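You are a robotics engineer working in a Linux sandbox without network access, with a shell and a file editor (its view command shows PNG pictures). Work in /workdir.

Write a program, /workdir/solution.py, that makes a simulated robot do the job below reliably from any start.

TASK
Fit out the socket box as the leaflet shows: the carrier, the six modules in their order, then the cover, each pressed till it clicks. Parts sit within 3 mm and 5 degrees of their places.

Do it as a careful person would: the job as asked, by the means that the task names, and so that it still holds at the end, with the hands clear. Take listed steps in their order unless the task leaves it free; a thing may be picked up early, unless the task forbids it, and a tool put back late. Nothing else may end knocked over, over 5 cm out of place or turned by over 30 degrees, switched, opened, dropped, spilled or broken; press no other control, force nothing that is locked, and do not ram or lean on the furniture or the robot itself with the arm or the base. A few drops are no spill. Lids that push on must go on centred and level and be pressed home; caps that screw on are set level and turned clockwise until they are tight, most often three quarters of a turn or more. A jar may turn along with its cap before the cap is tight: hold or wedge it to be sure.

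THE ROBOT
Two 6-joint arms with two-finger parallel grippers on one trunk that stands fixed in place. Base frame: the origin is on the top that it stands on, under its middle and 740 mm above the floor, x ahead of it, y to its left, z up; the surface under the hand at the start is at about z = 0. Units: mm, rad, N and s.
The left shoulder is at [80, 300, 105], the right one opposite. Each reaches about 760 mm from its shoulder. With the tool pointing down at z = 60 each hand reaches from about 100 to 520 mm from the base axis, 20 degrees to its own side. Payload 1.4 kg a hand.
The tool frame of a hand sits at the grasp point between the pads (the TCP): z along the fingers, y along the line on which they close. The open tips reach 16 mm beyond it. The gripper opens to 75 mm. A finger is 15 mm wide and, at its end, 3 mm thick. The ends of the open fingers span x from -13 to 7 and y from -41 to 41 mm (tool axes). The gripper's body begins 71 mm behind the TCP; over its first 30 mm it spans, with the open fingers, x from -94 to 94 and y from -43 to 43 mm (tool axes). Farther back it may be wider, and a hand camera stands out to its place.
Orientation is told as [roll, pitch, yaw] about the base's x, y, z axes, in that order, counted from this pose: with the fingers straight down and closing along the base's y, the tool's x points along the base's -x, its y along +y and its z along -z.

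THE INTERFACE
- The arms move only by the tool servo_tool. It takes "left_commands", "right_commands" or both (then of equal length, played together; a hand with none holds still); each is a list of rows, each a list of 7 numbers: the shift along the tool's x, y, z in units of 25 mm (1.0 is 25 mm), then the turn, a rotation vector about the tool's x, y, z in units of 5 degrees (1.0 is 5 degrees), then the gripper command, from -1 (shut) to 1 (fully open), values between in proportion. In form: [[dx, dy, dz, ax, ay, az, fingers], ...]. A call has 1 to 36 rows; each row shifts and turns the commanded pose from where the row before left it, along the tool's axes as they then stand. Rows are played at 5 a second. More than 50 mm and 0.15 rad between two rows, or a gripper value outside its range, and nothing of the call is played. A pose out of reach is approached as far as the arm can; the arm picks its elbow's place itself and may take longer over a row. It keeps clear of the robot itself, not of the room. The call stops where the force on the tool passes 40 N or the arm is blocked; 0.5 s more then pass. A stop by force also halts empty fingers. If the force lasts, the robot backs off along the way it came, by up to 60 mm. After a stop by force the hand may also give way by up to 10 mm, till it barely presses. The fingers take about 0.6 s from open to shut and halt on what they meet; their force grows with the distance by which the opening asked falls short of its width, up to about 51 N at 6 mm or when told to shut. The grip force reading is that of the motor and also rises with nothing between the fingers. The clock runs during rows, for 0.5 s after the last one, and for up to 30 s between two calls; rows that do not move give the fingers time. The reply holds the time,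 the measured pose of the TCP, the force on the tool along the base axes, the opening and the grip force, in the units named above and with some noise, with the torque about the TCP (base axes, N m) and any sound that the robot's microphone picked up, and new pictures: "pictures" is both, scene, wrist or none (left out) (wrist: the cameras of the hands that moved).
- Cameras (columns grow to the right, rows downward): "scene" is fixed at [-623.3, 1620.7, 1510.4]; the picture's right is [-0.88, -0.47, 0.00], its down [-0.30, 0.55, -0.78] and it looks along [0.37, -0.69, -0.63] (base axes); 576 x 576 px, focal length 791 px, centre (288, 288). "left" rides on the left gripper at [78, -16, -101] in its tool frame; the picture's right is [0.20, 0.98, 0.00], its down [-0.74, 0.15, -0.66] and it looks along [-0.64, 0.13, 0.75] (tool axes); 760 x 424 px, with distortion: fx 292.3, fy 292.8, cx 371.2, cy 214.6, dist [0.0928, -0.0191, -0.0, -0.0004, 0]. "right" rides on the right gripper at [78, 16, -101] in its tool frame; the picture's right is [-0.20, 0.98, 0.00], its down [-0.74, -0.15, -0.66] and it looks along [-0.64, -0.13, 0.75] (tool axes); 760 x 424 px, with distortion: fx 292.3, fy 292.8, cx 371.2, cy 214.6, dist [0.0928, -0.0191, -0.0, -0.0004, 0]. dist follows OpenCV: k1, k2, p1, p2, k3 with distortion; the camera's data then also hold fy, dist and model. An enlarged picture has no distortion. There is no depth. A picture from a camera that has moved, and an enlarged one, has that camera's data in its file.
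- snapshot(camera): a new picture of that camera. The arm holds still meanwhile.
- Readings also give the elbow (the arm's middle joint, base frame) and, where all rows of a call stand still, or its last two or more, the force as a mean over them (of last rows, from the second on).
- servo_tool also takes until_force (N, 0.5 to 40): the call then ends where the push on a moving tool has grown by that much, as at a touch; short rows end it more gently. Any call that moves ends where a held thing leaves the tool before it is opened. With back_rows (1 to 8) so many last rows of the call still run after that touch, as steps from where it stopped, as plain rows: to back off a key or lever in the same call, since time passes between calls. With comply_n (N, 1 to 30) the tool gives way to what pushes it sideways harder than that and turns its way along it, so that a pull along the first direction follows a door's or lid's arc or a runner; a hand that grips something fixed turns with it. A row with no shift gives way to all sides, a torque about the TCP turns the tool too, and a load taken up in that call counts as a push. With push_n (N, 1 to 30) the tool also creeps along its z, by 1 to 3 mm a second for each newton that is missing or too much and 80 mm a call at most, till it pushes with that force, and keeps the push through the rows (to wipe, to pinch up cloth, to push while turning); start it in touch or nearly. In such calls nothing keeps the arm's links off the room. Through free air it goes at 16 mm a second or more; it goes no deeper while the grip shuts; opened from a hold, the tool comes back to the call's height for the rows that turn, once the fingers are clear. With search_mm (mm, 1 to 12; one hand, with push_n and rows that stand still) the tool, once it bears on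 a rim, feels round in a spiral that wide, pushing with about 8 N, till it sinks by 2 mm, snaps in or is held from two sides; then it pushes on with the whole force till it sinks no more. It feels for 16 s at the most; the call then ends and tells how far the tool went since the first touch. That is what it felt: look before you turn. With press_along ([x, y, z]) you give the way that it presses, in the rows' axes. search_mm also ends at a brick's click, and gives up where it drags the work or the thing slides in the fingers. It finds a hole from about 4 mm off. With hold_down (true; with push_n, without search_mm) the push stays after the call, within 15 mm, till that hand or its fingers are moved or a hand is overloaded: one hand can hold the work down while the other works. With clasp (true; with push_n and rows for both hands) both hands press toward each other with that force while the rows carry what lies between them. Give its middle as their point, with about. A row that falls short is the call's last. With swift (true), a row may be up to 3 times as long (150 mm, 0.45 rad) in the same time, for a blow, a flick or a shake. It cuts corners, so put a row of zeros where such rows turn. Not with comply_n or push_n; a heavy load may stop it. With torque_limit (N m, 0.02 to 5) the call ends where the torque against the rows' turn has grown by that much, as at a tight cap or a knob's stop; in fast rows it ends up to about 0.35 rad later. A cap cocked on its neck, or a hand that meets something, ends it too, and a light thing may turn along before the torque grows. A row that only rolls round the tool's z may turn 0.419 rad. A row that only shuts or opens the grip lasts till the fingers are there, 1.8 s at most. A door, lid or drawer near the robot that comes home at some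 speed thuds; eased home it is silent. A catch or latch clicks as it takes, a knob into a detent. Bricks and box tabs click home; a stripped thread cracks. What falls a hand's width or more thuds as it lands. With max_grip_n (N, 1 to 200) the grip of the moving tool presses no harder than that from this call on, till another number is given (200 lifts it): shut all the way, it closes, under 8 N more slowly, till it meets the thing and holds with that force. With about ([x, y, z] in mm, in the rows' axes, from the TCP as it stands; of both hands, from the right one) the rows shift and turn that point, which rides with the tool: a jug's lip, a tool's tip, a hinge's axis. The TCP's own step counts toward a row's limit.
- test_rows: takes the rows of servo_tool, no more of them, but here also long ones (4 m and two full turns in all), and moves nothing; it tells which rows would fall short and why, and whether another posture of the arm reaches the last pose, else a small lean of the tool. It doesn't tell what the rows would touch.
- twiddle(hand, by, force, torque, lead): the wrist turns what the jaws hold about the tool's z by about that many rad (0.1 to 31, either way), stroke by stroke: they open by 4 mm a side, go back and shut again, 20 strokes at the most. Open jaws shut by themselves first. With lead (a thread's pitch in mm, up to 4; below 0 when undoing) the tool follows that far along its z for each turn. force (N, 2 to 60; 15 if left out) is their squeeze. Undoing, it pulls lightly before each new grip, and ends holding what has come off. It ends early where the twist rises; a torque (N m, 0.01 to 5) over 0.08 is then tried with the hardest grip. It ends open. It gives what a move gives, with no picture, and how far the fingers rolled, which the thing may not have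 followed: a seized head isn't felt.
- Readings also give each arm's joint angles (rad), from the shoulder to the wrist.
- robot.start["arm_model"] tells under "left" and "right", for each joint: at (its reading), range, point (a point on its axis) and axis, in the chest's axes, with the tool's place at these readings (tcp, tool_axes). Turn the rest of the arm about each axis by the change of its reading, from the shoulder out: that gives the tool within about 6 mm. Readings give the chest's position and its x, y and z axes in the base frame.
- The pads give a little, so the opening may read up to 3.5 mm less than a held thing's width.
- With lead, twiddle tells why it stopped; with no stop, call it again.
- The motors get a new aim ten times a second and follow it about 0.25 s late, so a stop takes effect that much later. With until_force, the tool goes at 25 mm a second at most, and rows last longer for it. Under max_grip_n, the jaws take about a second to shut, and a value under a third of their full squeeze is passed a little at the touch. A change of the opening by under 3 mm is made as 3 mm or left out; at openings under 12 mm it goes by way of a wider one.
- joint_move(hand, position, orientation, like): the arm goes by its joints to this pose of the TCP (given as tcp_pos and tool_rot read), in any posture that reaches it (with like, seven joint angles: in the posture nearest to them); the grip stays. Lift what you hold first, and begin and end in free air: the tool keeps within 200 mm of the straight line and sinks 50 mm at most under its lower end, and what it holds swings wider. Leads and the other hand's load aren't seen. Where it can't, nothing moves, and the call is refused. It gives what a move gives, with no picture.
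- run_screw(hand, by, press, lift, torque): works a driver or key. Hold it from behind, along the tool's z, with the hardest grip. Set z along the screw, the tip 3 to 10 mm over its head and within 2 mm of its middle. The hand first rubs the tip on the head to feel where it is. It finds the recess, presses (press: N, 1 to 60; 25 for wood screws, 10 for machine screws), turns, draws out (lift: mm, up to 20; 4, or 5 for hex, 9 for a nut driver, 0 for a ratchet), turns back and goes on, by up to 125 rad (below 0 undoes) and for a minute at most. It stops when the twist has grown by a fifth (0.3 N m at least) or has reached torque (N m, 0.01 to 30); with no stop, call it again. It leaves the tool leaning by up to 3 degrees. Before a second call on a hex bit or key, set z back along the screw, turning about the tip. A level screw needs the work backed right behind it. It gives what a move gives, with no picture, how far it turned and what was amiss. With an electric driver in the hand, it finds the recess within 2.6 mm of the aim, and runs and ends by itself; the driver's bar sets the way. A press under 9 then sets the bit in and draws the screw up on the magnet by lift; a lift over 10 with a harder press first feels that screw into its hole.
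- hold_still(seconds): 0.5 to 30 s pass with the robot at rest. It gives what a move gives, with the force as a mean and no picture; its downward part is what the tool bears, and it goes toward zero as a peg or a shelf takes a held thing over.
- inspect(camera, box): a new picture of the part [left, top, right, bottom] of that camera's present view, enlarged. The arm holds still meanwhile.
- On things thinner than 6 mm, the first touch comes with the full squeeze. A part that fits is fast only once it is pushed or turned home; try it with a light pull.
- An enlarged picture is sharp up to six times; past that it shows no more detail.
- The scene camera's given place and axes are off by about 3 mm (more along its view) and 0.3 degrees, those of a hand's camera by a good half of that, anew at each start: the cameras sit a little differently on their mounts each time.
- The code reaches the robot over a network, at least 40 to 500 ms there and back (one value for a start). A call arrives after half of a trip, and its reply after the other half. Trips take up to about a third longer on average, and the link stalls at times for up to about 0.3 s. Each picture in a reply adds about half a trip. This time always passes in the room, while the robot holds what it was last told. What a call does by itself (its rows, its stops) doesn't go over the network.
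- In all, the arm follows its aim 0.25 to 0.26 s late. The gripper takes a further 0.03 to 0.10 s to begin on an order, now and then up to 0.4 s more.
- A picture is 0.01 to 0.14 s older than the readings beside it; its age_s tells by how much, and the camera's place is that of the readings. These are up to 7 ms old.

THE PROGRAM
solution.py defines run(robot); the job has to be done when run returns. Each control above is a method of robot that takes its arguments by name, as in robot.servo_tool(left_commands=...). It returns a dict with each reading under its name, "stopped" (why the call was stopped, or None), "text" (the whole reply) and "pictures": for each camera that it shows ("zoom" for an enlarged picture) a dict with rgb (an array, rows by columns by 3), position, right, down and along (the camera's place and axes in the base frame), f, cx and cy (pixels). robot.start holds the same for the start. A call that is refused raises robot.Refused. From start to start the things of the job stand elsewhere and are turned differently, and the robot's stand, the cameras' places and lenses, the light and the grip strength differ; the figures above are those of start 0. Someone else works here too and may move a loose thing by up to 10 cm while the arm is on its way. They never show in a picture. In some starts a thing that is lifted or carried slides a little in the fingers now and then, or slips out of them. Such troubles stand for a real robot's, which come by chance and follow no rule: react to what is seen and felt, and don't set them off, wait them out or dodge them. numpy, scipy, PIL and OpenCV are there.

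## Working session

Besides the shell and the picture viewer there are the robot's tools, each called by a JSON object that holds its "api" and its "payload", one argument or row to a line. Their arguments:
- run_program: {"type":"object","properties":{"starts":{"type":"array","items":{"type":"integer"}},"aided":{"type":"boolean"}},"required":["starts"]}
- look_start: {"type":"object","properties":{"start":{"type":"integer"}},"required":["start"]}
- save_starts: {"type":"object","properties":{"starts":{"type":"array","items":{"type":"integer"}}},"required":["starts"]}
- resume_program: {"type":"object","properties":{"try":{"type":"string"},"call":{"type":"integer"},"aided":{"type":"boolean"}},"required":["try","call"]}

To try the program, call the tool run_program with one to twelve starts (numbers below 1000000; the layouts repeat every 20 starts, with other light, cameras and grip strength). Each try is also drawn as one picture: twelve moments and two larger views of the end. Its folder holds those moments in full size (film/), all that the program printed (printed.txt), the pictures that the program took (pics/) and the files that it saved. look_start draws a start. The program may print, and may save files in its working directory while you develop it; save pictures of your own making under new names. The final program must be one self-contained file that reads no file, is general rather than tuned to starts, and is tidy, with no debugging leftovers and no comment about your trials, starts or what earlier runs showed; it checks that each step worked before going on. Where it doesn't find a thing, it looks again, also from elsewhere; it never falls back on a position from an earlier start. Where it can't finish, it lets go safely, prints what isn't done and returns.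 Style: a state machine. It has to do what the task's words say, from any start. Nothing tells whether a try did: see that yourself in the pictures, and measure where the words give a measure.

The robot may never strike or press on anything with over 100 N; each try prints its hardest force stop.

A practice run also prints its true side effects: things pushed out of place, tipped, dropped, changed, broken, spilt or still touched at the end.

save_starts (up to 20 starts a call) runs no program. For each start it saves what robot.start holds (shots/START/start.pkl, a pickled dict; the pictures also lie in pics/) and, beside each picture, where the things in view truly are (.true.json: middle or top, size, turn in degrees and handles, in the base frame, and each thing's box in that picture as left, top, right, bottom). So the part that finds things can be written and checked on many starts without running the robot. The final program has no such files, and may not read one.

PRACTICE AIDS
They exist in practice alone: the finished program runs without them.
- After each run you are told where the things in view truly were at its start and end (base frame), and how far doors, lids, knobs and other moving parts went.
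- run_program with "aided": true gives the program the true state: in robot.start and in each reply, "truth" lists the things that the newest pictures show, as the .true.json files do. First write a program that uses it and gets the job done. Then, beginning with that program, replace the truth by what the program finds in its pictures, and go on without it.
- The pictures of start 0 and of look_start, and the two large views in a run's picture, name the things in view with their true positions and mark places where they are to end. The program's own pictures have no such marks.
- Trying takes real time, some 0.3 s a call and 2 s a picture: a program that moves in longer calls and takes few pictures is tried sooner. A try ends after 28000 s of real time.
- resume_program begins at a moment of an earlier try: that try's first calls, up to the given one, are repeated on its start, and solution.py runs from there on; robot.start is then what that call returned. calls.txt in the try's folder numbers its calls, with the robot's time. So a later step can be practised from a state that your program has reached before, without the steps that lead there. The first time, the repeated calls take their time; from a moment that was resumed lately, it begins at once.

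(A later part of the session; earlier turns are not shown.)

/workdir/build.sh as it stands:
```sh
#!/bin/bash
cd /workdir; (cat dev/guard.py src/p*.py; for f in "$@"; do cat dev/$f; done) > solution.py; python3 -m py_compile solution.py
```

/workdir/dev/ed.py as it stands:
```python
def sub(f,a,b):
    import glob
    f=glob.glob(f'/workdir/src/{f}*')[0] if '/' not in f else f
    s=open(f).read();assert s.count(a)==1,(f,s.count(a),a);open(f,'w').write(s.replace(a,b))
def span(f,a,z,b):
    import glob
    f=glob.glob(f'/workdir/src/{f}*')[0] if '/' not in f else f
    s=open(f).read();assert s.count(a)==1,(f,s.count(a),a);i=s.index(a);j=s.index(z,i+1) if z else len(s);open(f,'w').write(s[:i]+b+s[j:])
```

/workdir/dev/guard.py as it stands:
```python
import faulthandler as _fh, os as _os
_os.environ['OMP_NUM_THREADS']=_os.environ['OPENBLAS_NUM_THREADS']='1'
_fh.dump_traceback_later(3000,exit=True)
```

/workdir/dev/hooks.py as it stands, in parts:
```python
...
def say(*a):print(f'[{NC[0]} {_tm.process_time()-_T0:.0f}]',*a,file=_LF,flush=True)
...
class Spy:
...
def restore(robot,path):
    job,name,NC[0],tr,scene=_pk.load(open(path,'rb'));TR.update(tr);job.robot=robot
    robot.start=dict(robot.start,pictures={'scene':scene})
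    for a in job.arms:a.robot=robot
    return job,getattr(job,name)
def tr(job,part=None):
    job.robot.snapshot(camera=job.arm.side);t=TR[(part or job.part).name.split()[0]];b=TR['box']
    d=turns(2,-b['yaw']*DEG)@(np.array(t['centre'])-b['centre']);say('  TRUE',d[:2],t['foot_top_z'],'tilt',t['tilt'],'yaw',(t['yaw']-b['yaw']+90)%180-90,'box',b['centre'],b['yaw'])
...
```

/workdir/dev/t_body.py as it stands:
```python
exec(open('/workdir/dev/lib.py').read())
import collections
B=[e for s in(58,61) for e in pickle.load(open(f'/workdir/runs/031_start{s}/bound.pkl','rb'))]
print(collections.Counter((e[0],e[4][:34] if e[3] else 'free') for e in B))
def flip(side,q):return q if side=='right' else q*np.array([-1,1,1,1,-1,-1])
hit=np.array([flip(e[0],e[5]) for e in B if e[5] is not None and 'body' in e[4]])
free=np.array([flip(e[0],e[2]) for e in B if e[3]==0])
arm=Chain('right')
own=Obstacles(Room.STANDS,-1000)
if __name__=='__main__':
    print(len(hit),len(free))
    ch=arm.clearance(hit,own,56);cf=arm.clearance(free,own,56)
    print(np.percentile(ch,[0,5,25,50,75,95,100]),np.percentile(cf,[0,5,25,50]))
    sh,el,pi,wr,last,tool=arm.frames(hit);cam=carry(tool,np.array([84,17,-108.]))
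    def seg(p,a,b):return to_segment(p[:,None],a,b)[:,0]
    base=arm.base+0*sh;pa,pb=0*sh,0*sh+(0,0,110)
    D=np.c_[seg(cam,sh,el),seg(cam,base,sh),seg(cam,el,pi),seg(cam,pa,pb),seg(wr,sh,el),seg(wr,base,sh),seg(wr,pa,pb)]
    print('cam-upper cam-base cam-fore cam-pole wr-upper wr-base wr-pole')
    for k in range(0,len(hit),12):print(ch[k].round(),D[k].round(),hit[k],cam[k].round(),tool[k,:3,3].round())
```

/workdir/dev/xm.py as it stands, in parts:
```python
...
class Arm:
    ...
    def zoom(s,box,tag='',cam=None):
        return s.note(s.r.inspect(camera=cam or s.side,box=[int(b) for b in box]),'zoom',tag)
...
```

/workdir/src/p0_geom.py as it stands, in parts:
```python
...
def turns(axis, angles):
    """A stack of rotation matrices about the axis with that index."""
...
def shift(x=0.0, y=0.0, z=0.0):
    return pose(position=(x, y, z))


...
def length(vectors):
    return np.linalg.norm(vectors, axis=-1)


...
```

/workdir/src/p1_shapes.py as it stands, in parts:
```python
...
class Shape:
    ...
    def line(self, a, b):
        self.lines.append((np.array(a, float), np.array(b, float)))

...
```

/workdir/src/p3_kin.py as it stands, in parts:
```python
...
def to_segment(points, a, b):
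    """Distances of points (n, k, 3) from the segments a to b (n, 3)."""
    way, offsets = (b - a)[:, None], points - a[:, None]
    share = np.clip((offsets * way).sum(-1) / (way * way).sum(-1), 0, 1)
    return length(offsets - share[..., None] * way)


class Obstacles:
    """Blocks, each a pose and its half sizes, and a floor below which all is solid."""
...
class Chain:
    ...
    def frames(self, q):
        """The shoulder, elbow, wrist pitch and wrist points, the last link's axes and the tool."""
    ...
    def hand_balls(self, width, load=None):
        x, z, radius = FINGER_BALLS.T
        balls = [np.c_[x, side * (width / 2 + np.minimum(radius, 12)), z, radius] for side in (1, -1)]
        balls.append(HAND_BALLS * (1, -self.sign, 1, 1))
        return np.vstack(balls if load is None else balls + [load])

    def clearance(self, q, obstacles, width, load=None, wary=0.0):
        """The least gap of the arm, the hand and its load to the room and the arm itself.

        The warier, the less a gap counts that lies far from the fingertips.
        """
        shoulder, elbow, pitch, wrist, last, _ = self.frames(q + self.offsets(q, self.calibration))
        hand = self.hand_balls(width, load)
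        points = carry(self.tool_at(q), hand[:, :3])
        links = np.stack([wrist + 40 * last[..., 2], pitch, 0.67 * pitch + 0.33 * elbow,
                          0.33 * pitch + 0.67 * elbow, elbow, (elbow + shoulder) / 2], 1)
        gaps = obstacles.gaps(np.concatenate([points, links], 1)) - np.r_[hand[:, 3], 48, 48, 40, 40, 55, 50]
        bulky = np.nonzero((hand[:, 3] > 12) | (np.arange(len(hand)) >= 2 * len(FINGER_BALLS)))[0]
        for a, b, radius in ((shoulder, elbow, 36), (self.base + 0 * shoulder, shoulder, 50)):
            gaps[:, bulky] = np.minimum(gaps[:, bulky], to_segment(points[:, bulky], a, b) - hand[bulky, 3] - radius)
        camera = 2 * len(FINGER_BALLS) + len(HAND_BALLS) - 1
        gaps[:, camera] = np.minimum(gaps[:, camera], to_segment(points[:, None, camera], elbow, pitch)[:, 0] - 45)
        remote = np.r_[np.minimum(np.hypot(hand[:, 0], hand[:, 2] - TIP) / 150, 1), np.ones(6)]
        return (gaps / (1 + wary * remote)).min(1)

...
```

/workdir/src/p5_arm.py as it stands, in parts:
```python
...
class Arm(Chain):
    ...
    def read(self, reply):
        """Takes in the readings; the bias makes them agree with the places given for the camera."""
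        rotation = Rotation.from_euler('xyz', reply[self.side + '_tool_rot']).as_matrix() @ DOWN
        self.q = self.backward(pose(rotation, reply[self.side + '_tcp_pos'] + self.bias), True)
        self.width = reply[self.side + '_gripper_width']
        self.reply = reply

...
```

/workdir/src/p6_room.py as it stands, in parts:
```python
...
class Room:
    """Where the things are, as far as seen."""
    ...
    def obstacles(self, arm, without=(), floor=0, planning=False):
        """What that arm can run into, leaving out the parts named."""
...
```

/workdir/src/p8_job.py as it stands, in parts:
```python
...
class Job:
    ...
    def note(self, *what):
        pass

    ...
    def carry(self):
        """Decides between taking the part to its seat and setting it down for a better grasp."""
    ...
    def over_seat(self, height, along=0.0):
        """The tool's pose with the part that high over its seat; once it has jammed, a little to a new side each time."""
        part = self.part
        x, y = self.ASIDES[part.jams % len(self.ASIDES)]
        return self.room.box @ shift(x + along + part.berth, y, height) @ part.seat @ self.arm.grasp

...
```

```bash
cd /workdir; python3 - <<'E'
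s=open('dev/t_body.py').read()
s=s.replace("hit=np.array([flip(e[0],e[5]) for e in B if e[5] is not None and 'body' in e[4]])","hit=np.array([flip(e[0],e[1]+(e[2]-e[1])*(e[3]-.3)/36) for e in B if e[3]>0 and 'body' in e[4]])")
s=s.replace("range(0,len(hit),12)","np.argsort(-ch)[:300:8]")
open('dev/t_body.py','w').write(s)
E
python3 dev/t_body.py
```

```text
Counter({('left', 'free'): 1020, ('right', 'free'): 986, ('right', "the arm would meet the robot's bod"): 414, ('left', "the arm would meet the robot's bod"): 380})
794 2006
[-57.68 -34.65 -11.82  -4.42   3.14  23.02  42.61] [-31.65  -3.44  20.41  44.32]
cam-upper cam-base cam-fore cam-pole wr-upper wr-base wr-pole
43.0 [132. 181. 136. 476. 212. 245. 565.] [-1.47  0.27  0.53  1.45  0.18  0.51] [ 161. -440.  198.] [ 123. -421.   67.]
34.0 [190. 206. 171. 177. 197. 219. 317.] [0.56 0.21 0.66 1.38 0.14 1.1 ] [140. -99. 154.] [ 127. -185.   47.]
30.0 [ 97. 129. 130. 435. 180. 186. 473.] [-2.17  0.26  0.87  1.05  0.88  0.21] [  61. -427.  170.] [ 106. -470.   47.]
28.0 [128. 147. 162. 418. 199. 218. 530.] [-1.17  0.01  0.68  1.29  0.02  0.63] [ 186. -369.  176.] [ 134. -401.   52.]
24.0 [ 87. 112. 132. 286. 131. 132. 181.] [ 1.97 -0.37  1.09  0.99 -0.86 -0.58] [ 125. -247.  183.] [ 155. -162.   79.]
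23.0 [ 80. 119. 121. 263. 142. 144. 154.] [ 1.95 -0.07  1.02  1.08 -1.03 -0.45] [ 106. -226.  195.] [ 166. -156.   92.]
21.0 [113. 109. 185. 210. 183. 183. 174.] [ 1.32 -0.42  1.1   0.22 -0.14 -0.15] [ 100. -185.   56.] [151. -61.  26.]
19.0 [127. 146. 148. 275. 168. 174. 146.] [ 1.63 -0.16  0.9   1.12 -0.46 -0.86] [ 158. -211.  188.] [ 158. -181.   54.]
17.0 [ 79. 141. 119. 429. 189. 211. 470.] [-0.35  0.44  0.68  1.44 -0.25 -0.43] [ 158. -391.  186.] [ 113. -383.   56.]
15.0 [142. 142. 205. 210. 181. 191. 162.] [ 1.91 -0.24  0.81  1.2  -0.51  1.25] [ -63. -200.  102.] [  56. -157.   48.]
14.0 [ 73. 121. 131. 412. 185. 202. 488.] [-0.63  0.12  0.74  1.35 -0.19 -0.44] [  99. -390.  194.] [ 101. -392.   57.]
12.0 [156. 162. 186. 143. 186. 208. 195.] [ 1.19 -0.01  0.69  1.46 -0.21  1.16] [   7. -138.  148.] [  92. -207.   64.]
12.0 [ 88.  83. 212. 244. 160. 165. 278.] [ 0.69 -0.17  0.92  1.15 -0.89  1.12] [ 108. -219.   61.] [ 210. -311.   50.]
10.0 [ 93.  88. 168. 233. 108. 108. 330.] [ 0.19 -1.05  1.37  0.28  0.58  0.32] [  97. -212.   68.] [ 226. -164.   65.]
9.0 [207. 208. 164. 347. 153. 156. 244.] [ 1.22 -0.68  0.96  1.12 -0.35 -1.73] [ 235. -232.  218.] [ 203. -194.   89.]
9.0 [210. 210. 183. 518. 152. 155. 443.] [-1.63 -0.6   0.97  1.13  0.04  1.82] [ 171. -486.  167.] [  99. -453.   54.]
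8.0 [ 91. 137. 119. 239. 139. 143. 360.] [-0.08 -0.9   0.99  1.24  0.77  0.31] [  35. -218.  203.] [ 136. -180.  118.]
7.0 [165. 168. 190. 368. 182. 203. 465.] [-0.62 -0.27  0.71  1.48 -0.2   1.31] [ 230. -281.  168.] [ 147. -352.   83.]
7.0 [ 64.  86. 147. 329. 172. 177. 302.] [ 1.77 -1.13  0.9   1.06 -0.74 -0.24] [ 111. -305.  166.] [ 156. -174.  165.]
6.0 [ 63.  81. 160. 381. 197. 210. 486.] [-0.57 -0.05  0.74  1.16 -0.92  0.17] [ 111. -361.  159.] [ 109. -484.   97.]
5.0 [ 66.  84. 162. 373. 170. 180. 460.] [-0.78 -0.35  0.84  1.29  0.26 -0.71] [  50. -365.  168.] [ 136. -355.   61.]
5.0 [149. 150. 166. 225. 175. 177. 148.] [ 1.86 -0.33  0.97  0.77 -0.39 -1.03] [ 141. -169.  155.] [ 102. -101.   42.]
4.0 [101. 120. 166. 409. 179. 198. 447.] [-0.53 -0.39  0.73  1.46  0.28 -1.01] [  66. -396.  189.] [ 143. -337.   91.]
4.0 [119. 159. 139. 425. 176. 194. 395.] [-0.06 -0.47  0.75  1.46 -0.18 -0.85] [  92. -396.  232.] [ 141. -367.  107.]
4.0 [ 61. 124. 125. 400. 196. 223. 531.] [-1.2   0.02  0.63  1.48  0.31 -0.47] [  67. -381.  212.] [ 125. -380.   87.]
3.0 [ 74. 134. 115. 380. 155. 164. 317.] [ 0.48 -0.39  0.89  1.37 -0.6  -0.4 ] [ 101. -348.  223.] [ 169. -365.  105.]
3.0 [ 65. 106. 141. 214. 206. 228. 112.] [ 1.42  0.34  0.64  1.29 -0.39  0.03] [  79. -192.  162.] [ 138. -197.   37.]
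2.0 [ 59.  87. 144. 299. 167. 172. 185.] [ 1.18  0.04  0.91  1.11 -0.72 -0.23] [ 126. -265.  167.] [ 205. -257.   54.]
2.0 [ 59.  81. 163. 320. 197. 215. 380.] [ 0.23  0.34  0.69  1.31  0.82 -0.66] [ 152. -280.  137.] [ 151. -173.   51.]
1.0 [147. 172. 157. 257. 175. 192. 391.] [0.07 0.04 0.76 1.43 0.16 0.84] [ 168. -177.  189.] [ 133. -236.   69.]
1.0 [151. 153. 191. 375. 178. 194. 467.] [-0.8  -0.35  0.76  1.41 -0.23  1.2 ] [ 215. -303.  163.] [ 133. -373.   77.]
1.0 [ 62.  72. 178. 372. 175. 190. 504.] [-1.41 -0.04  0.77  1.41  0.66 -1.  ] [  28. -370.  143.] [ 146. -375.   70.]
0.0 [127. 127. 206. 424. 165. 177. 473.] [-1.46 -0.33  0.83  1.39  0.52 -1.67] [  -9. -424.  113.] [ 117. -401.   61.]
0.0 [ 57. 119. 125. 256. 198. 221. 176.] [ 1.31 -0.02  0.64  1.41 -0.22  0.04] [  70. -226.  210.] [ 119. -209.   82.]
-0.0 [ 57.  81. 154. 263. 189. 200. 199.] [ 1.43 -0.38  0.78  1.16  0.02  0.07] [  39. -251.  177.] [  71. -172.   68.]
-0.0 [111. 111. 210. 352. 157. 170. 437.] [-2.23 -0.23  0.85  1.46  0.68 -1.82] [ -57. -348.   86.] [  60. -416.   62.]
-1.0 [176. 190. 147. 129. 225. 234. 217.] [1.01 0.08 0.77 0.69 0.71 0.7 ] [  54. -104.  165.] [ 68. -46.  41.]
-1.0 [182. 190. 176. 386. 170. 186. 414.] [-1.15 -0.87  0.78  1.47  0.09  1.29] [ 206. -302.  235.] [ 148. -358.  123.]
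```

```bash
cd /workdir; cat > dev/t_body2.py <<'E'
__name__='x';exec(open('/workdir/dev/t_body.py').read())
fr=[];
for e in B:
    top=36 if e[3]==0 else e[3]-2
    for k in range(top,max(top-8,0),-2):fr.append(flip(e[0],e[1]+(e[2]-e[1])*k/36))
free=np.array(fr);free=free[arm.clearance(free,own,56)<60];print(len(free))
G=np.array(list(product(range(-104,110,20),range(-60,61,20),range(-204,20,20))),float)
def feats(q):
    sh,el,pi,wr,last,tool=arm.frames(q);P=carry(tool,G).astype(np.float32)
    P=np.concatenate([P,np.stack([pi,wr+40*last[...,2],wr+70*last[...,2]],1)],1).astype(np.float32)
    z=0*sh;fore=turns(2,q[:,0])@turns(1,q[:,1:3].sum(1))
    S=dict(upper=(sh,el),base=(z+arm.base,z+arm.base+(0,0,70)),shoulder=(sh,sh+(0,0,1)),fore=(el+fore@np.array([60,0,60.]),pi),fore2=(el,pi),stand=(z,z+(0,0,100)),pole=(z+(0,0,100),z+(-170,0,660)))
    return np.stack([to_segment(P,a.astype(np.float32),b.astype(np.float32)) for a,b in S.values()],1),list(S)
lo=None
mins=[]
for i in range(0,len(free),500):mins.append(np.sort(feats(free[i:i+500])[0],0)[:2])
lo=np.sort(np.concatenate(mins),0)[1]
H,names=feats(hit);M=H-lo;left=np.ones(len(hit),bool)
for it in range(14):
    gain=np.clip(1-(M[left]-4)/8,0,1).sum(0);j,i=np.unravel_index(gain.argmax(),gain.shape)
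    got=left&(M[:,j,i]<9);left&=~got;print(names[j],G[i] if i<len(G) else i-len(G),lo[j,i].round(),got.sum(),left.sum())
for k in np.nonzero(left)[0][:12]:
    j,i=np.unravel_index(M[k].argmin(),M[k].shape);print(hit[k],names[j],G[i] if i<len(G) else i-len(G),M[k].min().round())
E
time python3 dev/t_body2.py
```

```text
Counter({('left', 'free'): 1020, ('right', 'free'): 986, ('right', "the arm would meet the robot's bod"): 414, ('left', "the arm would meet the robot's bod"): 380})
6878
fore [ -44.    0. -164.] 75.0 794 0
upper [-104.  -60. -204.] 34.0 0 0
upper [-104.  -60. -204.] 34.0 0 0
upper [-104.  -60. -204.] 34.0 0 0
upper [-104.  -60. -204.] 34.0 0 0
upper [-104.  -60. -204.] 34.0 0 0
upper [-104.  -60. -204.] 34.0 0 0
upper [-104.  -60. -204.] 34.0 0 0
upper [-104.  -60. -204.] 34.0 0 0
upper [-104.  -60. -204.] 34.0 0 0
upper [-104.  -60. -204.] 34.0 0 0
upper [-104.  -60. -204.] 34.0 0 0
upper [-104.  -60. -204.] 34.0 0 0
upper [-104.  -60. -204.] 34.0 0 0
real	0m3.891s
user	0m3.391s
sys	0m0.345s
```

```bash
cd /workdir; python3 - <<'E'
s=open('dev/t_body2.py').read()
s=s.replace("M=H-lo;","F=feats(free[::10])[0]-lo;M=H-lo+1e3*((F<9).mean(0)>.03);")
open('dev/t_body2.py','w').write(s)
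E
python3 dev/t_body2.py
```

```text
Counter({('left', 'free'): 1020, ('right', 'free'): 986, ('right', "the arm would meet the robot's bod"): 414, ('left', "the arm would meet the robot's bod"): 380})
6878
upper [  96.   20. -104.] 41.0 184 610
pole 0 77.0 74 536
shoulder [ -4. -40. -24.] 62.0 70 466
shoulder [-24.  20. -44.] 87.0 61 405
shoulder [  76.   20. -104.] 60.0 41 364
stand [-44.  20. -84.] 80.0 32 332
upper [-24. -40. -64.] 75.0 31 301
pole 2 46.0 24 277
pole [  96.   20. -124.] 26.0 20 257
upper [-64.  20. -64.] 94.0 15 242
fore2 [ -24.   20. -144.] 72.0 14 228
base [ 16.  60. -44.] 73.0 11 217
upper [-84. -60. -64.] 52.0 10 207
upper [ 76.  20. -84.] 45.0 11 196
[-0.92 -0.56  1.05  0.67  0.72 -0.78] base [  96.   60. -104.] 2.0
[ 1.55  0.41  0.55  1.45 -0.28  0.65] stand [ -44.   60. -184.] -7.0
[-0.04  0.06  0.88  1.06 -0.59 -0.26] upper [  96.   60. -104.] 3.0
[ 1.87 -0.32  0.75  1.42 -0.33  0.52] upper [ 96. -40. -64.] -3.0
[ 1.52  0.44  0.28  1.26 -0.47 -0.59] stand [ -84.   60. -124.] 1.0
[ 1.54  0.58  0.41  1.49 -0.53  0.2 ] stand [ -44.   60. -204.] -17.0
[-1.38  0.26  0.59  1.37 -0.07 -0.15] shoulder [96. 40. 16.] 3.0
[-0.14 -0.08  0.77  1.05 -0.59  0.06] shoulder [ 96.  20. -84.] 6.0
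[ 1.45 -1.13  1.37  0.82 -0.92 -1.32] upper [ -44.   60. -164.] -22.0
[-0.83 -0.72  1.17  0.8  -0.74  1.02] shoulder [  16.  -60. -144.] 5.0
[-0.6  -0.07  0.81  1.3  -0.24 -1.36] base [-44.  60. -24.] 5.0
[ 1.31 -0.01  0.81  0.97 -0.75  0.17] shoulder [  96.   20. -104.] 2.0
```

```bash
cd /workdir; cat > dev/t_body3.py <<'E'
__name__='x';exec(open('/workdir/dev/t_body.py').read())
from scipy.optimize import least_squares
def load(B):
    fr=[];hs=[]
    for e in B:
        top=36 if e[3]==0 else e[3]-2
        for k in range(top,max(top-6,0),-2):fr.append(flip(e[0],e[1]+(e[2]-e[1])*k/36))
    free=np.array(fr);return free[arm.clearance(free,own,56)<45]
free=load(B);print(len(free))
Q=np.vstack([hit,free]);sh,el,pi,wr,last,tool=arm.frames(Q);z=0*sh;fore=turns(2,Q[:,0])@turns(1,Q[:,1:3].sum(1));up=turns(2,Q[:,0])@turns(1,Q[:,1])
def gaps(x,width=56):
    hand=arm.hand_balls(width);P=carry(tool,hand[:,:3]);R=hand[:,3]
    P=np.concatenate([P,np.stack([pi,wr+45*last[...,2],wr+75*last[...,2]],1)],1);R=np.r_[R,44,42,42]
    R=R+np.r_[[x[6]]*30,[x[7]]*5,[x[8]]*3,[x[9]]*3,[x[10]]*3]
    S=[(sh,el),(z+arm.base,z+arm.base+(0,0,60)),(sh,sh+(0,0,1)),(z,z+(0,0,100)),(z+(x[11],0,100),z+(x[12],0,660))]
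    G=[(to_segment(P,a,b)-R-r).min(1) for (a,b),r in zip(S,x)]
    G.append(to_segment(P[:,40:41],el+fore@np.array([60,0,60.]),pi)[:,0]-x[5])
    return np.array(G).T
def res(x,w):
    g=gaps(x,w).min(1);return np.r_[g[:len(hit)],np.minimum(g[len(hit):],0)*2,(x[6:11])*.3]
for w in(56,75):
    x=np.array([40,50,50,50,30,50,0,0,0,0,0,-5,-175.])
    x=least_squares(res,x,args=(w,),loss='soft_l1',f_scale=5,max_nfev=15,diff_step=None,x_scale=1).x
    G=gaps(x,w);g=G.min(1);print(w,x.round());print(np.percentile(g[:len(hit)],[1,5,25,50,75,95,99]),np.percentile(g[len(hit):],[0,1,5]),np.bincount(G[:len(hit)].argmin(1)))
for k in np.argsort(-g[:len(hit)])[:24]:print(hit[k],G[k].round(),tool[k,:3,3].round(),pi[k].round())
E
time python3 dev/t_body3.py
```

```text
Counter({('left', 'free'): 1020, ('right', 'free'): 986, ('right', "the arm would meet the robot's bod"): 414, ('left', "the arm would meet the robot's bod"): 380})
4478
56 [  30.   33.   39.   21.    9.  117.   12.    7.  -11.    3.  -13.   -4. -186.]
[-13.52  -8.66  -3.85   0.42   7.97  31.46  43.06] [-13.58  -0.97   4.91] [194  14 366 113  75  32]
75 [  29.   37.   37.   21.   13.   60.    8.    6.   -9.    5.  -11.  -10. -188.]
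[-15.6   -9.44  -4.55  -0.19   7.05  33.47  47.8 ] [-22.33   0.21   5.68] [213  24 362 121  74]
[-2.01 -0.08  1.01  0.78  0.7   1.7 ] [ 74.  66.  65. 385. 399.  82.] [ 112. -520.   36.] [ -22. -475.  209.]
[-1.88 -0.45  1.22  0.02  0.78 -0.1 ] [ 64.  57.  55. 379. 377. 116.] [  98. -555.   47.] [  23. -418.  216.]
[-1.53 -0.59  1.23  0.09  0.16 -0.14] [ 63.  57.  54. 376. 374. 124.] [  92. -555.   38.] [  65. -405.  228.]
[-1.91 -0.37  1.16  0.66  0.79  0.69] [ 61.  65.  53. 374. 386.  86.] [ 147. -466.   45.] [  13. -431.  220.]
[-1.95 -0.22  1.09  0.86  1.02  1.58] [ 59.  56.  51. 378. 391.  58.] [ 158. -497.   91.] [  -2. -454.  213.]
[ 1.32 -0.42  1.1   0.22 -0.14 -0.15] [ 58.  58.  50.  51.  69. 124.] [151. -61.  26.] [  94. -164.  239.]
[-1.43 -0.65  1.1   0.83 -0.41  1.59] [ 58.  60.  49. 372. 380. 142.] [  59. -480.   29.] [  75. -406.  263.]
[-1.09  0.43  0.53  1.37 -0.31 -0.44] [ 48.  63.  61. 385. 400.  89.] [  62. -450.   42.] [ 208. -584.  178.]
[ 0.88 -0.88  1.26  0.29 -0.08  0.39] [ 56.  57.  48. 145. 161. 127.] [ 205. -121.   56.] [ 103. -249.  238.]
[0.49 0.43 0.75 1.22 0.67 0.25] [ 50.  50.  47. 114. 138.  85.] [  98. -153.   40.] [ 305. -170.  141.]
[-1.44  0.12  0.83  1.18  0.6   1.22] [ 55.  56.  46. 374. 387.  89.] [ 204. -412.   51.] [  92. -540.  204.]
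[0.8  0.25 0.62 1.34 0.29 0.3 ] [ 53.  50.  46. 118. 133.  94.] [ 100. -173.   53.] [261. -92. 213.]
[1.35 0.02 0.63 1.31 0.09 0.42] [ 54.  56.  45.  52.  70. 107.] [  56. -167.   63.] [115. -50. 268.]
[-1.48  0.34  0.63  1.28  0.16  0.52] [ 59.  45.  51. 367. 385. 108.] [ 118. -416.   26.] [  86. -596.  186.]
[ 0.92  0.07  0.66  1.3   0.28 -0.86] [ 52.  56.  44.  99. 114. 126.] [ 126. -188.   44.] [217. -91. 250.]
[ 0.59 -0.73  1.25  0.22  0.31  0.33] [ 52.  53.  44. 161. 178. 116.] [ 211. -121.   45.] [ 132. -252.  231.]
[-1.85 -0.07  0.89  1.15  0.7   0.96] [ 52.  57.  44. 379. 391.  81.] [ 157. -451.   76.] [   2. -504.  230.]
[-2.17  0.26  0.87  1.05  0.88  0.21] [ 43.  64.  63. 384. 398.  87.] [ 106. -470.   47.] [ -80. -504.  165.]
[-1.47  0.27  0.53  1.45  0.18  0.51] [ 49.  51.  41. 373. 385.  96.] [ 123. -421.   67.] [  90. -602.  225.]
[ 1.27  0.23  0.57  1.4  -0.01 -0.75] [ 48.  47.  40.  76.  92. 105.] [ 128. -189.   53.] [148. -20. 229.]
[-1.43  0.34  0.66  1.22  0.1   0.44] [ 61.  39.  54. 362. 381. 112.] [ 111. -407.   15.] [ 102. -587.  179.]
[0.72 0.46 0.57 1.4  0.5  0.07] [ 39.  62.  59. 113. 131.  82.] [  98. -158.   53.] [298. -93. 164.]
[-1.43  0.22  0.64  1.32  0.15 -0.65] [ 38.  45.  43. 365. 380. 113.] [  75. -415.   37.] [ 100. -581.  216.]
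[ 1.54 -0.26  1.02  0.29 -0.51  0.04] [ 66.  66.  57.  38.  57. 126.] [147. -60.  23.] [  66. -129.  236.]
real	0m25.234s
user	0m23.538s
sys	0m1.173s
```

```bash
cd /workdir; cat >> dev/t_body3.py <<'E'
hand=arm.hand_balls(56);P=carry(tool,hand[:,:3]);low=P[...,2]-hand[:,3];i=low.argmin(1)
print()
for k in np.argsort(-g[:len(hit)])[:120:5]:print(g[k].round(),low[k].min().round(),P[k,i[k]].round(),hand[i[k]].round(),'cam',P[k,-1].round(),arm.clearance(hit[k:k+1],own,56).round())
E
python3 dev/t_body3.py | tail -24
```

```text
65.0 8.0 [   4. -498.   21.] [-84.  40. -60.  13.] cam [  86. -558.  166.] [23.]
50.0 4.0 [126. -51.   5.] [ 6. 30. 14.  2.] cam [ 100. -185.   56.] [21.]
46.0 14.0 [ 125. -487.   27.] [-84.  40. -60.  13.] cam [ 221. -472.  175.] [29.]
44.0 18.0 [ 227. -135.   20.] [  6. -30.  14.   2.] cam [  94. -189.   70.] [34.]
39.0 -7.0 [ 122. -517.    6.] [-84.  40. -60.  13.] cam [ 153. -415.  146.] [-9.]
38.0 22.0 [ 204. -132.   35.] [-84.  40. -60.  13.] cam [ 98. -95. 171.] [38.]
36.0 23.0 [ 241. -149.   25.] [ 6. 30. 14.  2.] cam [ 111. -210.   52.] [18.]
34.0 29.0 [ 113. -220.   30.] [-4. 30. 14.  2.] cam [  58. -173.  163.] [18.]
33.0 19.0 [  80. -458.   20.] [  6. -30.  14.   2.] cam [ 188. -423.  122.] [12.]
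32.0 8.0 [ 174. -409.   21.] [-84.  40. -60.  13.] cam [ 131. -423.  191.] [26.]
30.0 29.0 [  34. -144.   42.] [-84.  40. -60.  13.] cam [ 115. -234.  170.] [27.]
28.0 -2.0 [ 135. -120.   11.] [-84. -40. -60.  13.] cam [ 191. -186.  173.] [29.]
27.0 59.0 [  87. -189.   61.] [-4. 30. 14.  2.] cam [ 124. -241.  197.] [28.]
26.0 56.0 [ 147. -102.   69.] [-84. -40. -60.  13.] cam [  64. -179.  214.] [23.]
25.0 20.0 [ 124. -102.   33.] [-84. -40. -60.  13.] cam [ 180. -162.  198.] [-6.]
24.0 -5.0 [ 207. -264.    8.] [-84. -40. -60.  13.] cam [ 165. -219.  181.] [19.]
23.0 40.0 [ 121. -208.   41.] [-4. 30. 14.  2.] cam [ 137. -215.  191.] [8.]
20.0 63.0 [  46. -205.   65.] [-4. 30. 14.  2.] cam [  -6. -275.  188.] [17.]
19.0 -2.0 [ 234. -212.   11.] [-84.  40. -60.  13.] cam [ 165. -202.  173.] [15.]
18.0 22.0 [  43. -138.   23.] [ 6. 30. 14.  2.] cam [ -63. -200.  102.] [15.]
17.0 20.0 [175.  34.  22.] [ 6. 30. 14.  2.] cam [ 50. -39.  44.] [-18.]
17.0 9.0 [  75. -447.   11.] [  6. -30.  14.   2.] cam [ -40. -368.   73.] [19.]
16.0 54.0 [  66. -415.   56.] [ -4. -30.  14.   2.] cam [  25. -360.  198.] [13.]
15.0 -0.0 [115.  -5.   1.] [  6. -30.  14.   2.] cam [ 87. -94. 122.] [3.]
```

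```bash
cd /workdir; python3 - <<'E'
s=open('dev/t_body3.py').read()
s=s[:s.index("hand=arm.hand_balls(56);P=carry(tool,hand[:,:3]);low")]
s=s.replace("    return np.array(G).T","""    o=np.abs(P-arm.base-(x[16],0,0))-x[13:16];G.append((length(np.maximum(o,0))+np.minimum(o.max(-1),0)-R).min(1))
    return np.array(G).T""").replace("-5,-175.])","-5,-175.,50,120,50,0])").replace("for w in(56,75)","for w in(56,)").replace("max_nfev=15","max_nfev=25")
open('dev/t_body3.py','w').write(s)
E
python3 dev/t_body3.py
```

```text
Counter({('left', 'free'): 1020, ('right', 'free'): 986, ('right', "the arm would meet the robot's bod"): 414, ('left', "the arm would meet the robot's bod"): 380})
4478
56 [  58.   -5.   68.   52.   38.  -24.  -19.  -25.  -41.  -27.  -43.   -2. -184.   23.  123.   77.   29.]
[-13.49  -7.88  -3.16   0.24   4.89  13.62  22.34] [-9.41 -0.06  5.94] [153   0 282 114  75   0 170]
[-2.18 -0.22  0.95  0.95  0.29  0.46] [ 48. 119.  39. 352. 368. 198.  42.] [  45. -436.   22.] [ -46. -451.  244.]
[ 1.52  0.44  0.28  1.26 -0.47 -0.59] [107. 244. 154.  30.  53. 176. 106.] [170. -67.  49.] [ 79.  56. 227.]
[-2.01 -0.08  1.01  0.78  0.7   1.7 ] [ 80. 144.  70. 388. 407. 166.  29.] [ 112. -520.   36.] [ -22. -475.  209.]
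[ 1.64  0.66  0.04  1.32 -0.6  -0.22] [100. 274. 170.  29.  43. 174. 149.] [141. -12.  36.] [ 30. 107. 204.]
[ 1.51  0.09  0.74  0.3  -0.37 -0.97] [163. 257. 162.  27.  52. 193. 120.] [174.  16.  21.] [ 76. -46. 227.]
[-1.7  -0.26  0.93  0.78  0.98 -0.87] [ 44. 119.  35. 364. 379. 227.  26.] [ 155. -491.   58.] [  36. -480.  255.]
[ 1.65 -0.05  0.87  0.44 -0.78 -0.5 ] [ 79. 169.  70.  28.  24. 188.  47.] [173. -55.  50.] [ 42. -83. 230.]
[-1.91  0.19  0.82  0.77  1.05 -0.54] [ 44. 120.  34. 365. 380. 215.  22.] [ 127. -513.   25.] [ -23. -538.  190.]
[1.05 0.75 0.22 1.36 0.72 0.11] [ 88. 239. 161.  22.  68. 160. 105.] [ 72. -51.  18.] [253.  37. 131.]
[ 1.87 -0.32  0.75  1.42 -0.33  0.52] [ 22. 110.  21.  73.  43. 201.  28.] [  66. -211.   90.] [   6. -124.  310.]
[-1.62  0.34  0.48  1.48  0.18  0.02] [ 31. 132.  51. 379. 396. 166.  21.] [  84. -428.   68.] [  43. -619.  214.]
[1.12 0.6  0.23 1.47 0.46 0.93] [132. 233. 145.  21.  57. 175. 100.] [ 63. -54.  45.] [226.  41. 184.]
[ 1.31  0.26  0.38  0.82  0.3  -0.05] [125. 227. 126.  20.  39. 206.  99.] [92.  3. 24.] [143.  10. 261.]
[ 1.54  0.4   0.73  1.17 -0.78 -0.95] [ 98. 164.  88.  20.  47. 158.  26.] [ 207. -153.   45.] [ 69. -18. 152.]
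[1.01 0.08 0.77 0.69 0.71 0.7 ] [124. 218. 128.  20.  54. 175.  86.] [ 68. -46.  41.] [193. -91. 223.]
[ 1.54  0.36  0.74  0.92 -0.95 -1.1 ] [130. 203. 128.  19.  39. 149.  65.] [ 224. -106.   44.] [ 68. -23. 161.]
[ 1.42 -0.1   0.88  0.12 -0.51  0.69] [144. 264. 164.  19.  51. 224. 137.] [167.  16.  35.] [ 93. -92. 238.]
[ 1.61  0.04  0.87  0.12 -0.63 -0.73] [130. 212. 121.  19.  28. 186.  73.] [171.   2.  30.] [ 52. -72. 211.]
[ 1.85 -0.97  1.24  0.25 -0.32 -0.1 ] [ 40. 116.  30.  19.  34. 208.  26.] [ 51. -61.  95.] [  45. -248.  246.]
[ 1.63  0.55  0.12  1.34 -0.62 -0.39] [ 99. 276. 172.  19.  34. 166. 142.] [153. -27.  61.] [ 35.  87. 225.]
[ 1.41  0.3   0.32  1.08 -0.8   1.49] [193. 283. 191.  18.  46. 237. 144.] [195. -17.  44.] [113.  29. 264.]
[ 1.   -0.    0.97  0.06  0.92  1.52] [129. 255. 142.  18.  46. 149. 124.] [75. 20. 81.] [ 172. -125.  201.]
[ 1.57  0.22  0.5   0.62 -0.94  0.73] [185. 272. 187.  17.  41. 230. 145.] [178.  12.  47.] [ 62.   1. 245.]
[ 0.3  -1.09  1.03  1.    0.28  0.72] [ 27. 121.  17. 160. 169. 196.  50.] [ 166. -190.  100.] [  85. -292.  301.]
```

```bash
cd /workdir; cat > /tmp/e.py <<'E'
exec(open('/workdir/dev/ed.py').read())
sub('p3',"""        links = np.stack([wrist + 40 * last[..., 2], pitch, 0.67 * pitch + 0.33 * elbow,
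                          0.33 * pitch + 0.67 * elbow, elbow, (elbow + shoulder) / 2], 1)
        gaps = obstacles.gaps(np.concatenate([points, links], 1)) - np.r_[hand[:, 3], 48, 48, 40, 40, 55, 50]
""","""        links = np.stack([wrist + 40 * last[..., 2], wrist + 75 * last[..., 2], pitch, 0.67 * pitch + 0.33 * elbow,
                          0.33 * pitch + 0.67 * elbow, elbow, (elbow + shoulder) / 2], 1)
        gaps = obstacles.gaps(np.concatenate([points, links], 1)) - np.r_[hand[:, 3], 46, 44, 48, 40, 40, 55, 50]
""")
sub('p3',"np.ones(6)]","np.ones(7)]")
E
python3 /tmp/e.py; cat > dev/t_body4.py <<'E'
__name__='x';exec(open('/workdir/dev/t_body.py').read())
fr=[]
for e in B:
    top=36 if e[3]==0 else e[3]-2
    for k in range(top,max(top-6,0),-2):fr.append(flip(e[0],e[1]+(e[2]-e[1])*k/36))
free=np.array(fr)
def ev(name,blocks):
    o=Obstacles(blocks,-1000);ch=arm.clearance(hit,o,56);cf=arm.clearance(free,o,56)
    print(name,np.percentile(ch,[5,25,50,75,95,99,100]).round(),'free<0: %.3f <5: %.3f'%((cf<0).mean(),(cf<5).mean()));return ch
ev('now',Room.STANDS)
for h in(40,55,70):
  for a,b,dx in((40,104,0),(45,108,0),(30,104,10),(25,104,0)):
    ch=ev(f'{h} {a} {b} {dx}',Room.STANDS+[(shift(60+dx,-300,h/2),np.array([a,b,h/2]))])
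ch=ev('x',[(shift(z=55), np.array([55.0, 45, 55])), (shift(z=23), np.array([45.0, 55, 23])),Room.STANDS[2],(shift(60,-300,27),np.array([45,108,27]))])
sh,el,pi,wr,last,tool=arm.frames(hit)
for k in np.argsort(-ch)[:20]:print(ch[k].round(),hit[k],tool[k,:3,3].round(),carry(tool[k],np.array([84,17,-108.])).round())
E
python3 dev/t_body4.py
```

```text
Counter({('left', 'free'): 1020, ('right', 'free'): 986, ('right', "the arm would meet the robot's bod"): 414, ('left', "the arm would meet the robot's bod"): 380})
now [-37. -12.  -5.   3.  23.  34.  43.] free<0: 0.057 <5: 0.088
40 40 104 0 [-37. -13.  -5.   1.  12.  17.  23.] free<0: 0.058 <5: 0.090
40 45 108 0 [-37. -13.  -6.   1.  10.  16.  23.] free<0: 0.060 <5: 0.094
40 30 104 10 [-37. -13.  -5.   1.  12.  17.  23.] free<0: 0.057 <5: 0.089
40 25 104 0 [-37. -13.  -5.   3.  15.  21.  26.] free<0: 0.057 <5: 0.088
55 40 104 0 [-37. -13.  -6.  -0.   7.  13.  23.] free<0: 0.059 <5: 0.094
55 45 108 0 [-37. -14.  -7.  -1.   7.  12.  23.] free<0: 0.063 <5: 0.101
55 30 104 10 [-37. -13.  -6.  -0.   7.  13.  23.] free<0: 0.059 <5: 0.093
55 25 104 0 [-37. -13.  -5.   1.  10.  17.  23.] free<0: 0.057 <5: 0.090
70 40 104 0 [-37. -14.  -7.  -2.   7.  13.  23.] free<0: 0.067 <5: 0.104
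70 45 108 0 [-37. -16.  -8.  -3.   6.  11.  23.] free<0: 0.073 <5: 0.114
70 30 104 10 [-37. -14.  -7.  -2.   7.  13.  23.] free<0: 0.066 <5: 0.103
70 25 104 0 [-37. -13.  -6.   0.   9.  16.  23.] free<0: 0.061 <5: 0.095
x [-39. -15.  -7.  -1.   7.  12.  23.] free<0: 0.068 <5: 0.108
23.0 [ 0.13 -0.1   0.63  1.51 -0.04 -0.63] [ 159. -319.   98.] [ 142. -353.  231.]
22.0 [ 0.25 -0.74  0.64  1.5  -0.1  -0.5 ] [ 149. -316.  145.] [  56. -355.  239.]
18.0 [-2.06 -0.07  0.67  1.48  0.04  0.29] [  38. -382.   91.] [  76. -388.  224.]
18.0 [ 1.37 -0.55  0.68  1.47  0.13 -0.59] [  82. -213.  117.] [ 111. -297.  222.]
16.0 [-0.35  0.03  0.69  1.45 -0.    0.48] [ 147. -311.   76.] [ 171. -261.  202.]
14.0 [-0.77 -0.56  0.7   1.46  0.01  0.36] [ 130. -345.  115.] [ 112. -265.  225.]
13.0 [-0.2  -0.61  0.69  1.47 -0.14  0.74] [ 149. -312.  118.] [ 115. -219.  214.]
13.0 [-0.93 -0.89  1.04  1.07  0.19  1.23] [ 196. -362.   72.] [ 215. -282.  183.]
12.0 [ 1.3  -0.48  0.7   1.44  0.12 -1.09] [ 107. -200.  104.] [ 172. -265.  207.]
11.0 [-2.01 -0.08  1.01  0.78  0.7   1.7 ] [ 112. -520.   36.] [  86. -558.  166.]
11.0 [-1.71 -0.2   0.7   1.47  0.2   0.58] [ 104. -394.  100.] [ 143. -389.  232.]
10.0 [ 1.6  -0.2   0.67  1.46 -0.18  0.93] [  52. -196.   87.] [ -44. -201.  186.]
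10.0 [ 0.86 -0.71  1.    1.07 -0.05 -1.12] [ 182. -232.   55.] [ 182. -329.  153.]
10.0 [-0.31 -1.21  0.97  1.27  0.74  0.36] [ 153. -200.  134.] [  27. -201.  190.]
9.0 [ 2.05 -0.46  0.96  1.45 -0.77 -0.48] [ 156. -200.  126.] [ 123. -265.  244.]
9.0 [ 0.3  -1.09  1.03  1.    0.28  0.72] [ 166. -190.  100.] [  46. -189.  168.]
9.0 [ 1.71 -0.92  0.98  1.14 -0.06 -1.48] [  94. -154.   88.] [ 177. -206.  185.]
9.0 [ 1.22 -0.68  0.96  1.12 -0.35 -1.73] [ 203. -194.   89.] [ 235. -232.  218.]
9.0 [-2.17  0.26  0.87  1.05  0.88  0.21] [ 106. -470.   47.] [  61. -427.  170.]
9.0 [-0.71 -0.2   0.71  1.45  0.2  -0.88] [ 129. -359.   81.] [  61. -399.  194.]
```

```bash
cd /workdir; ls dev; ls runs/028_start58 | grep "^ck4[0-9][0-9]"; cat > dev/x6.py <<'E'
def run(robot):
    job,state=restore(Spy(robot),'/workdir/runs/028_start58/ck439.pkl');arm=job.arm
    say('q',arm.q*57.3,'aim-q',(arm.aim-arm.q)*57.3,'lag',arm.lag*57.3)
    job.note('lowered','start');tr(job)
    job.robot.inspect(camera='right',box=[200,60,560,260])
    for h in(25,23,21,19,15):
        arm.line(job.over_seat(h),4);job.note('lowered',h);tr(job);say('q',arm.q*57.3,'aim-q',(arm.aim-arm.q)*57.3)
    job.robot.inspect(camera='right',box=[200,60,560,260])
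E
./build.sh hooks.py x6.py
```

```text
b1.py
b2.py
b3.py
bund.py
c1.py
c2.py
ctx.sh
dump.py
e1.py
e2.py
e3.py
e4.py
e5.py
ed.py
guard.py
h1.py
h2.py
h3.py
hooks.py
kin.py
lib.py
show.py
shw.py
t1.py
t2.py
t3.py
t4.py
t5.py
t6.py
t7.py
t8.py
t9.py
t_arm.py
t_body.py
t_body2.py
t_body3.py
t_body4.py
t_cand.py
t_lean.py
t_study.py
tru.py
v1.py
v2.py
v3.py
v4.py
vis0.py
x1.py
x2.py
x3.py
x4.py
x5.py
xm.py
ck418.pkl
ck422.pkl
ck439.pkl
ck441.pkl
ck445.pkl
ck466.pkl
ck468.pkl
ck471.pkl
```

{"api": "resume_program", "payload": {
  "try": "028_start58",
  "call": 439,
  "aided": true
}}

```text
start 58: the program ran to its end; ended at 1003 s after 13 calls; force stops 0; side effects: ss black is still touched; picture: runs/032_start58/film.png
truly, at the start (base frame, mm): socket box middle [248.0, 35.0, 29.0], turned 179.0 degrees; carrier frame middle [212.0, 253.0, 16.0], turned 56.0 degrees; white power socket middle [393.0, -270.0, 25.0], turned -93.0 degrees; black rocker module middle [166.0, -291.0, 17.0], turned -180.0 degrees; yellow charger module middle [249.0, -274.0, 20.0], turned 88.0 degrees; green pilot light middle [299.0, -180.0, 20.0], turned 173.0 degrees; blue dimmer module middle [228.0, -161.0, 20.0], turned 93.0 degrees; red power socket middle [340.0, -100.0, 26.0], turned 138.0 degrees; cover frame middle [333.0, 333.0, 19.0], turned -84.0 degrees; socket cover board middle [282.0, 327.0, 5.0], turned -84.0 degrees; socket module board middle [280.0, -220.0, 5.0], turned -90.0 degrees; socket strip leaflet middle [527.0, 103.0, 133.0], turned -91.0 degrees
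truly, at the end (base frame, mm): socket box middle [248.0, 35.0, 29.0], turned 179.0 degrees; carrier frame middle [248.0, 35.0, 59.0], turned -1.0 degrees; white power socket middle [318.0, 33.0, 61.0], turned -2.0 degrees; black rocker module middle [285.0, 41.0, 91.0], turned 178.0 degrees; yellow charger module middle [249.0, -274.0, 20.0], turned 88.0 degrees; green pilot light middle [299.0, -180.0, 20.0], turned 173.0 degrees; blue dimmer module middle [228.0, -161.0, 20.0], turned 93.0 degrees; red power socket middle [340.0, -100.0, 26.0], turned 138.0 degrees; cover frame middle [333.0, 333.0, 19.0], turned -84.0 degrees; socket strip leaflet middle [527.0, 103.0, 133.0], turned -91.0 degrees; socket cover board middle [282.0, 327.0, 5.0], turned -84.0 degrees; socket module board middle [280.0, -220.0, 5.0], turned -90.0 degrees
```

```bash
cd /workdir; cut -c1-200 runs/032_start58/log.txt; python3 - <<'E'
import cv2,glob,numpy as np
fs=sorted(glob.glob('/workdir/runs/032_start58/pics/*zoom.png'))[-2:]
cv2.imwrite('/workdir/pics/a.png',np.vstack([np.clip(255*(cv2.imread(f)/255.)**.6,0,255).astype(np.uint8) for f in fs]))
E
```

```text
[439 0] q [ 63.1  19.7  -6.6  62.  -26.1  60.8] aim-q [ 1.2  1.5  2.8 -1.9 -0.2 -0. ] lag [[ 1.   1.3  1.3  0.  -0.8  0.4]
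 [ 0.2 -0.5  0.5 -1.  -1.4 -0.6]]
[439 0] lowered start [ 0.5  0.5 27.1  1.8 -0.7 -0.2] F [-1.9, -4.9, -1.8] w 43.7
[440 0]   TRUE [-34.   -0.6] [68.0, 110.0] tilt 2 yaw -1.0 box [248.0, 35.0, 29.0] 179.0
[442 0] lowered 25 [-5.4 -5.4 37.7 -1.   0.7 -0.5] F [2.4, 6.7, 2.4] w 43.7
[443 0]   TRUE [-37.9  -5.7] [78.0, 119.0] tilt 2 yaw -1.0 box [248.0, 35.0, 29.0] 179.0
[443 0] q [ 62.8  18.1  -6.2  60.1 -26.2  60.7] aim-q [ 0.9 -1.   4.6 -2.7 -0.7 -0.6]
[444 0] lowered 23 [-3.4 -7.3 37.5 -1.6  0.9 -0.2] F [2.5, 7.3, 4.0] w 43.7
[445 0]   TRUE [-36.9  -6.6] [78.0, 119.0] tilt 2 yaw -1.0 box [248.0, 35.0, 29.0] 179.0
[445 0] q [ 63.1  17.5  -5.3  59.2 -26.2  60.7] aim-q [ 1.  -0.3  4.1 -2.2 -0.7 -0.4]
[446 0] lowered 21 [-4.4 -6.  34.3 -1.5  0.8 -0.3] F [0.8, 3.3, 2.0] w 43.7
[447 0]   TRUE [-36.9  -7.6] [75.0, 117.0] tilt 2 yaw -1.0 box [248.0, 35.0, 29.0] 179.0
[447 0] q [ 62.9  17.5  -4.6  58.5 -26.1  60.6] aim-q [ 0.9  0.9  3.8 -2.  -0.8 -0.3]
[448 0] lowered 19 [-3.4 -7.4 34.  -1.6  0.8 -0.2] F [0.8, 0.0, 0.9] w 43.7
[449 0]   TRUE [-36.9  -6.6] [75.0, 117.0] tilt 2 yaw -1.0 box [248.0, 35.0, 29.0] 179.0
[449 0] q [ 63.1  17.6  -4.7  58.5 -26.1  60.7] aim-q [ 1.1  0.9  4.3 -2.4 -0.9 -0.3]
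[450 0] lowered 15 [-3.9 -6.7 29.2 -1.6  0.8 -0.3] F [0.3, 2.6, 3.0] w 43.7
[451 0]   TRUE [-36.9  -6.6] [70.0, 112.0] tilt 2 yaw -1.0 box [248.0, 35.0, 29.0] 179.0
[451 0] q [ 63.   17.5  -3.5  57.3 -26.1  60.7] aim-q [ 0.9  0.9  3.9 -2.2 -0.9 -0.4]
```

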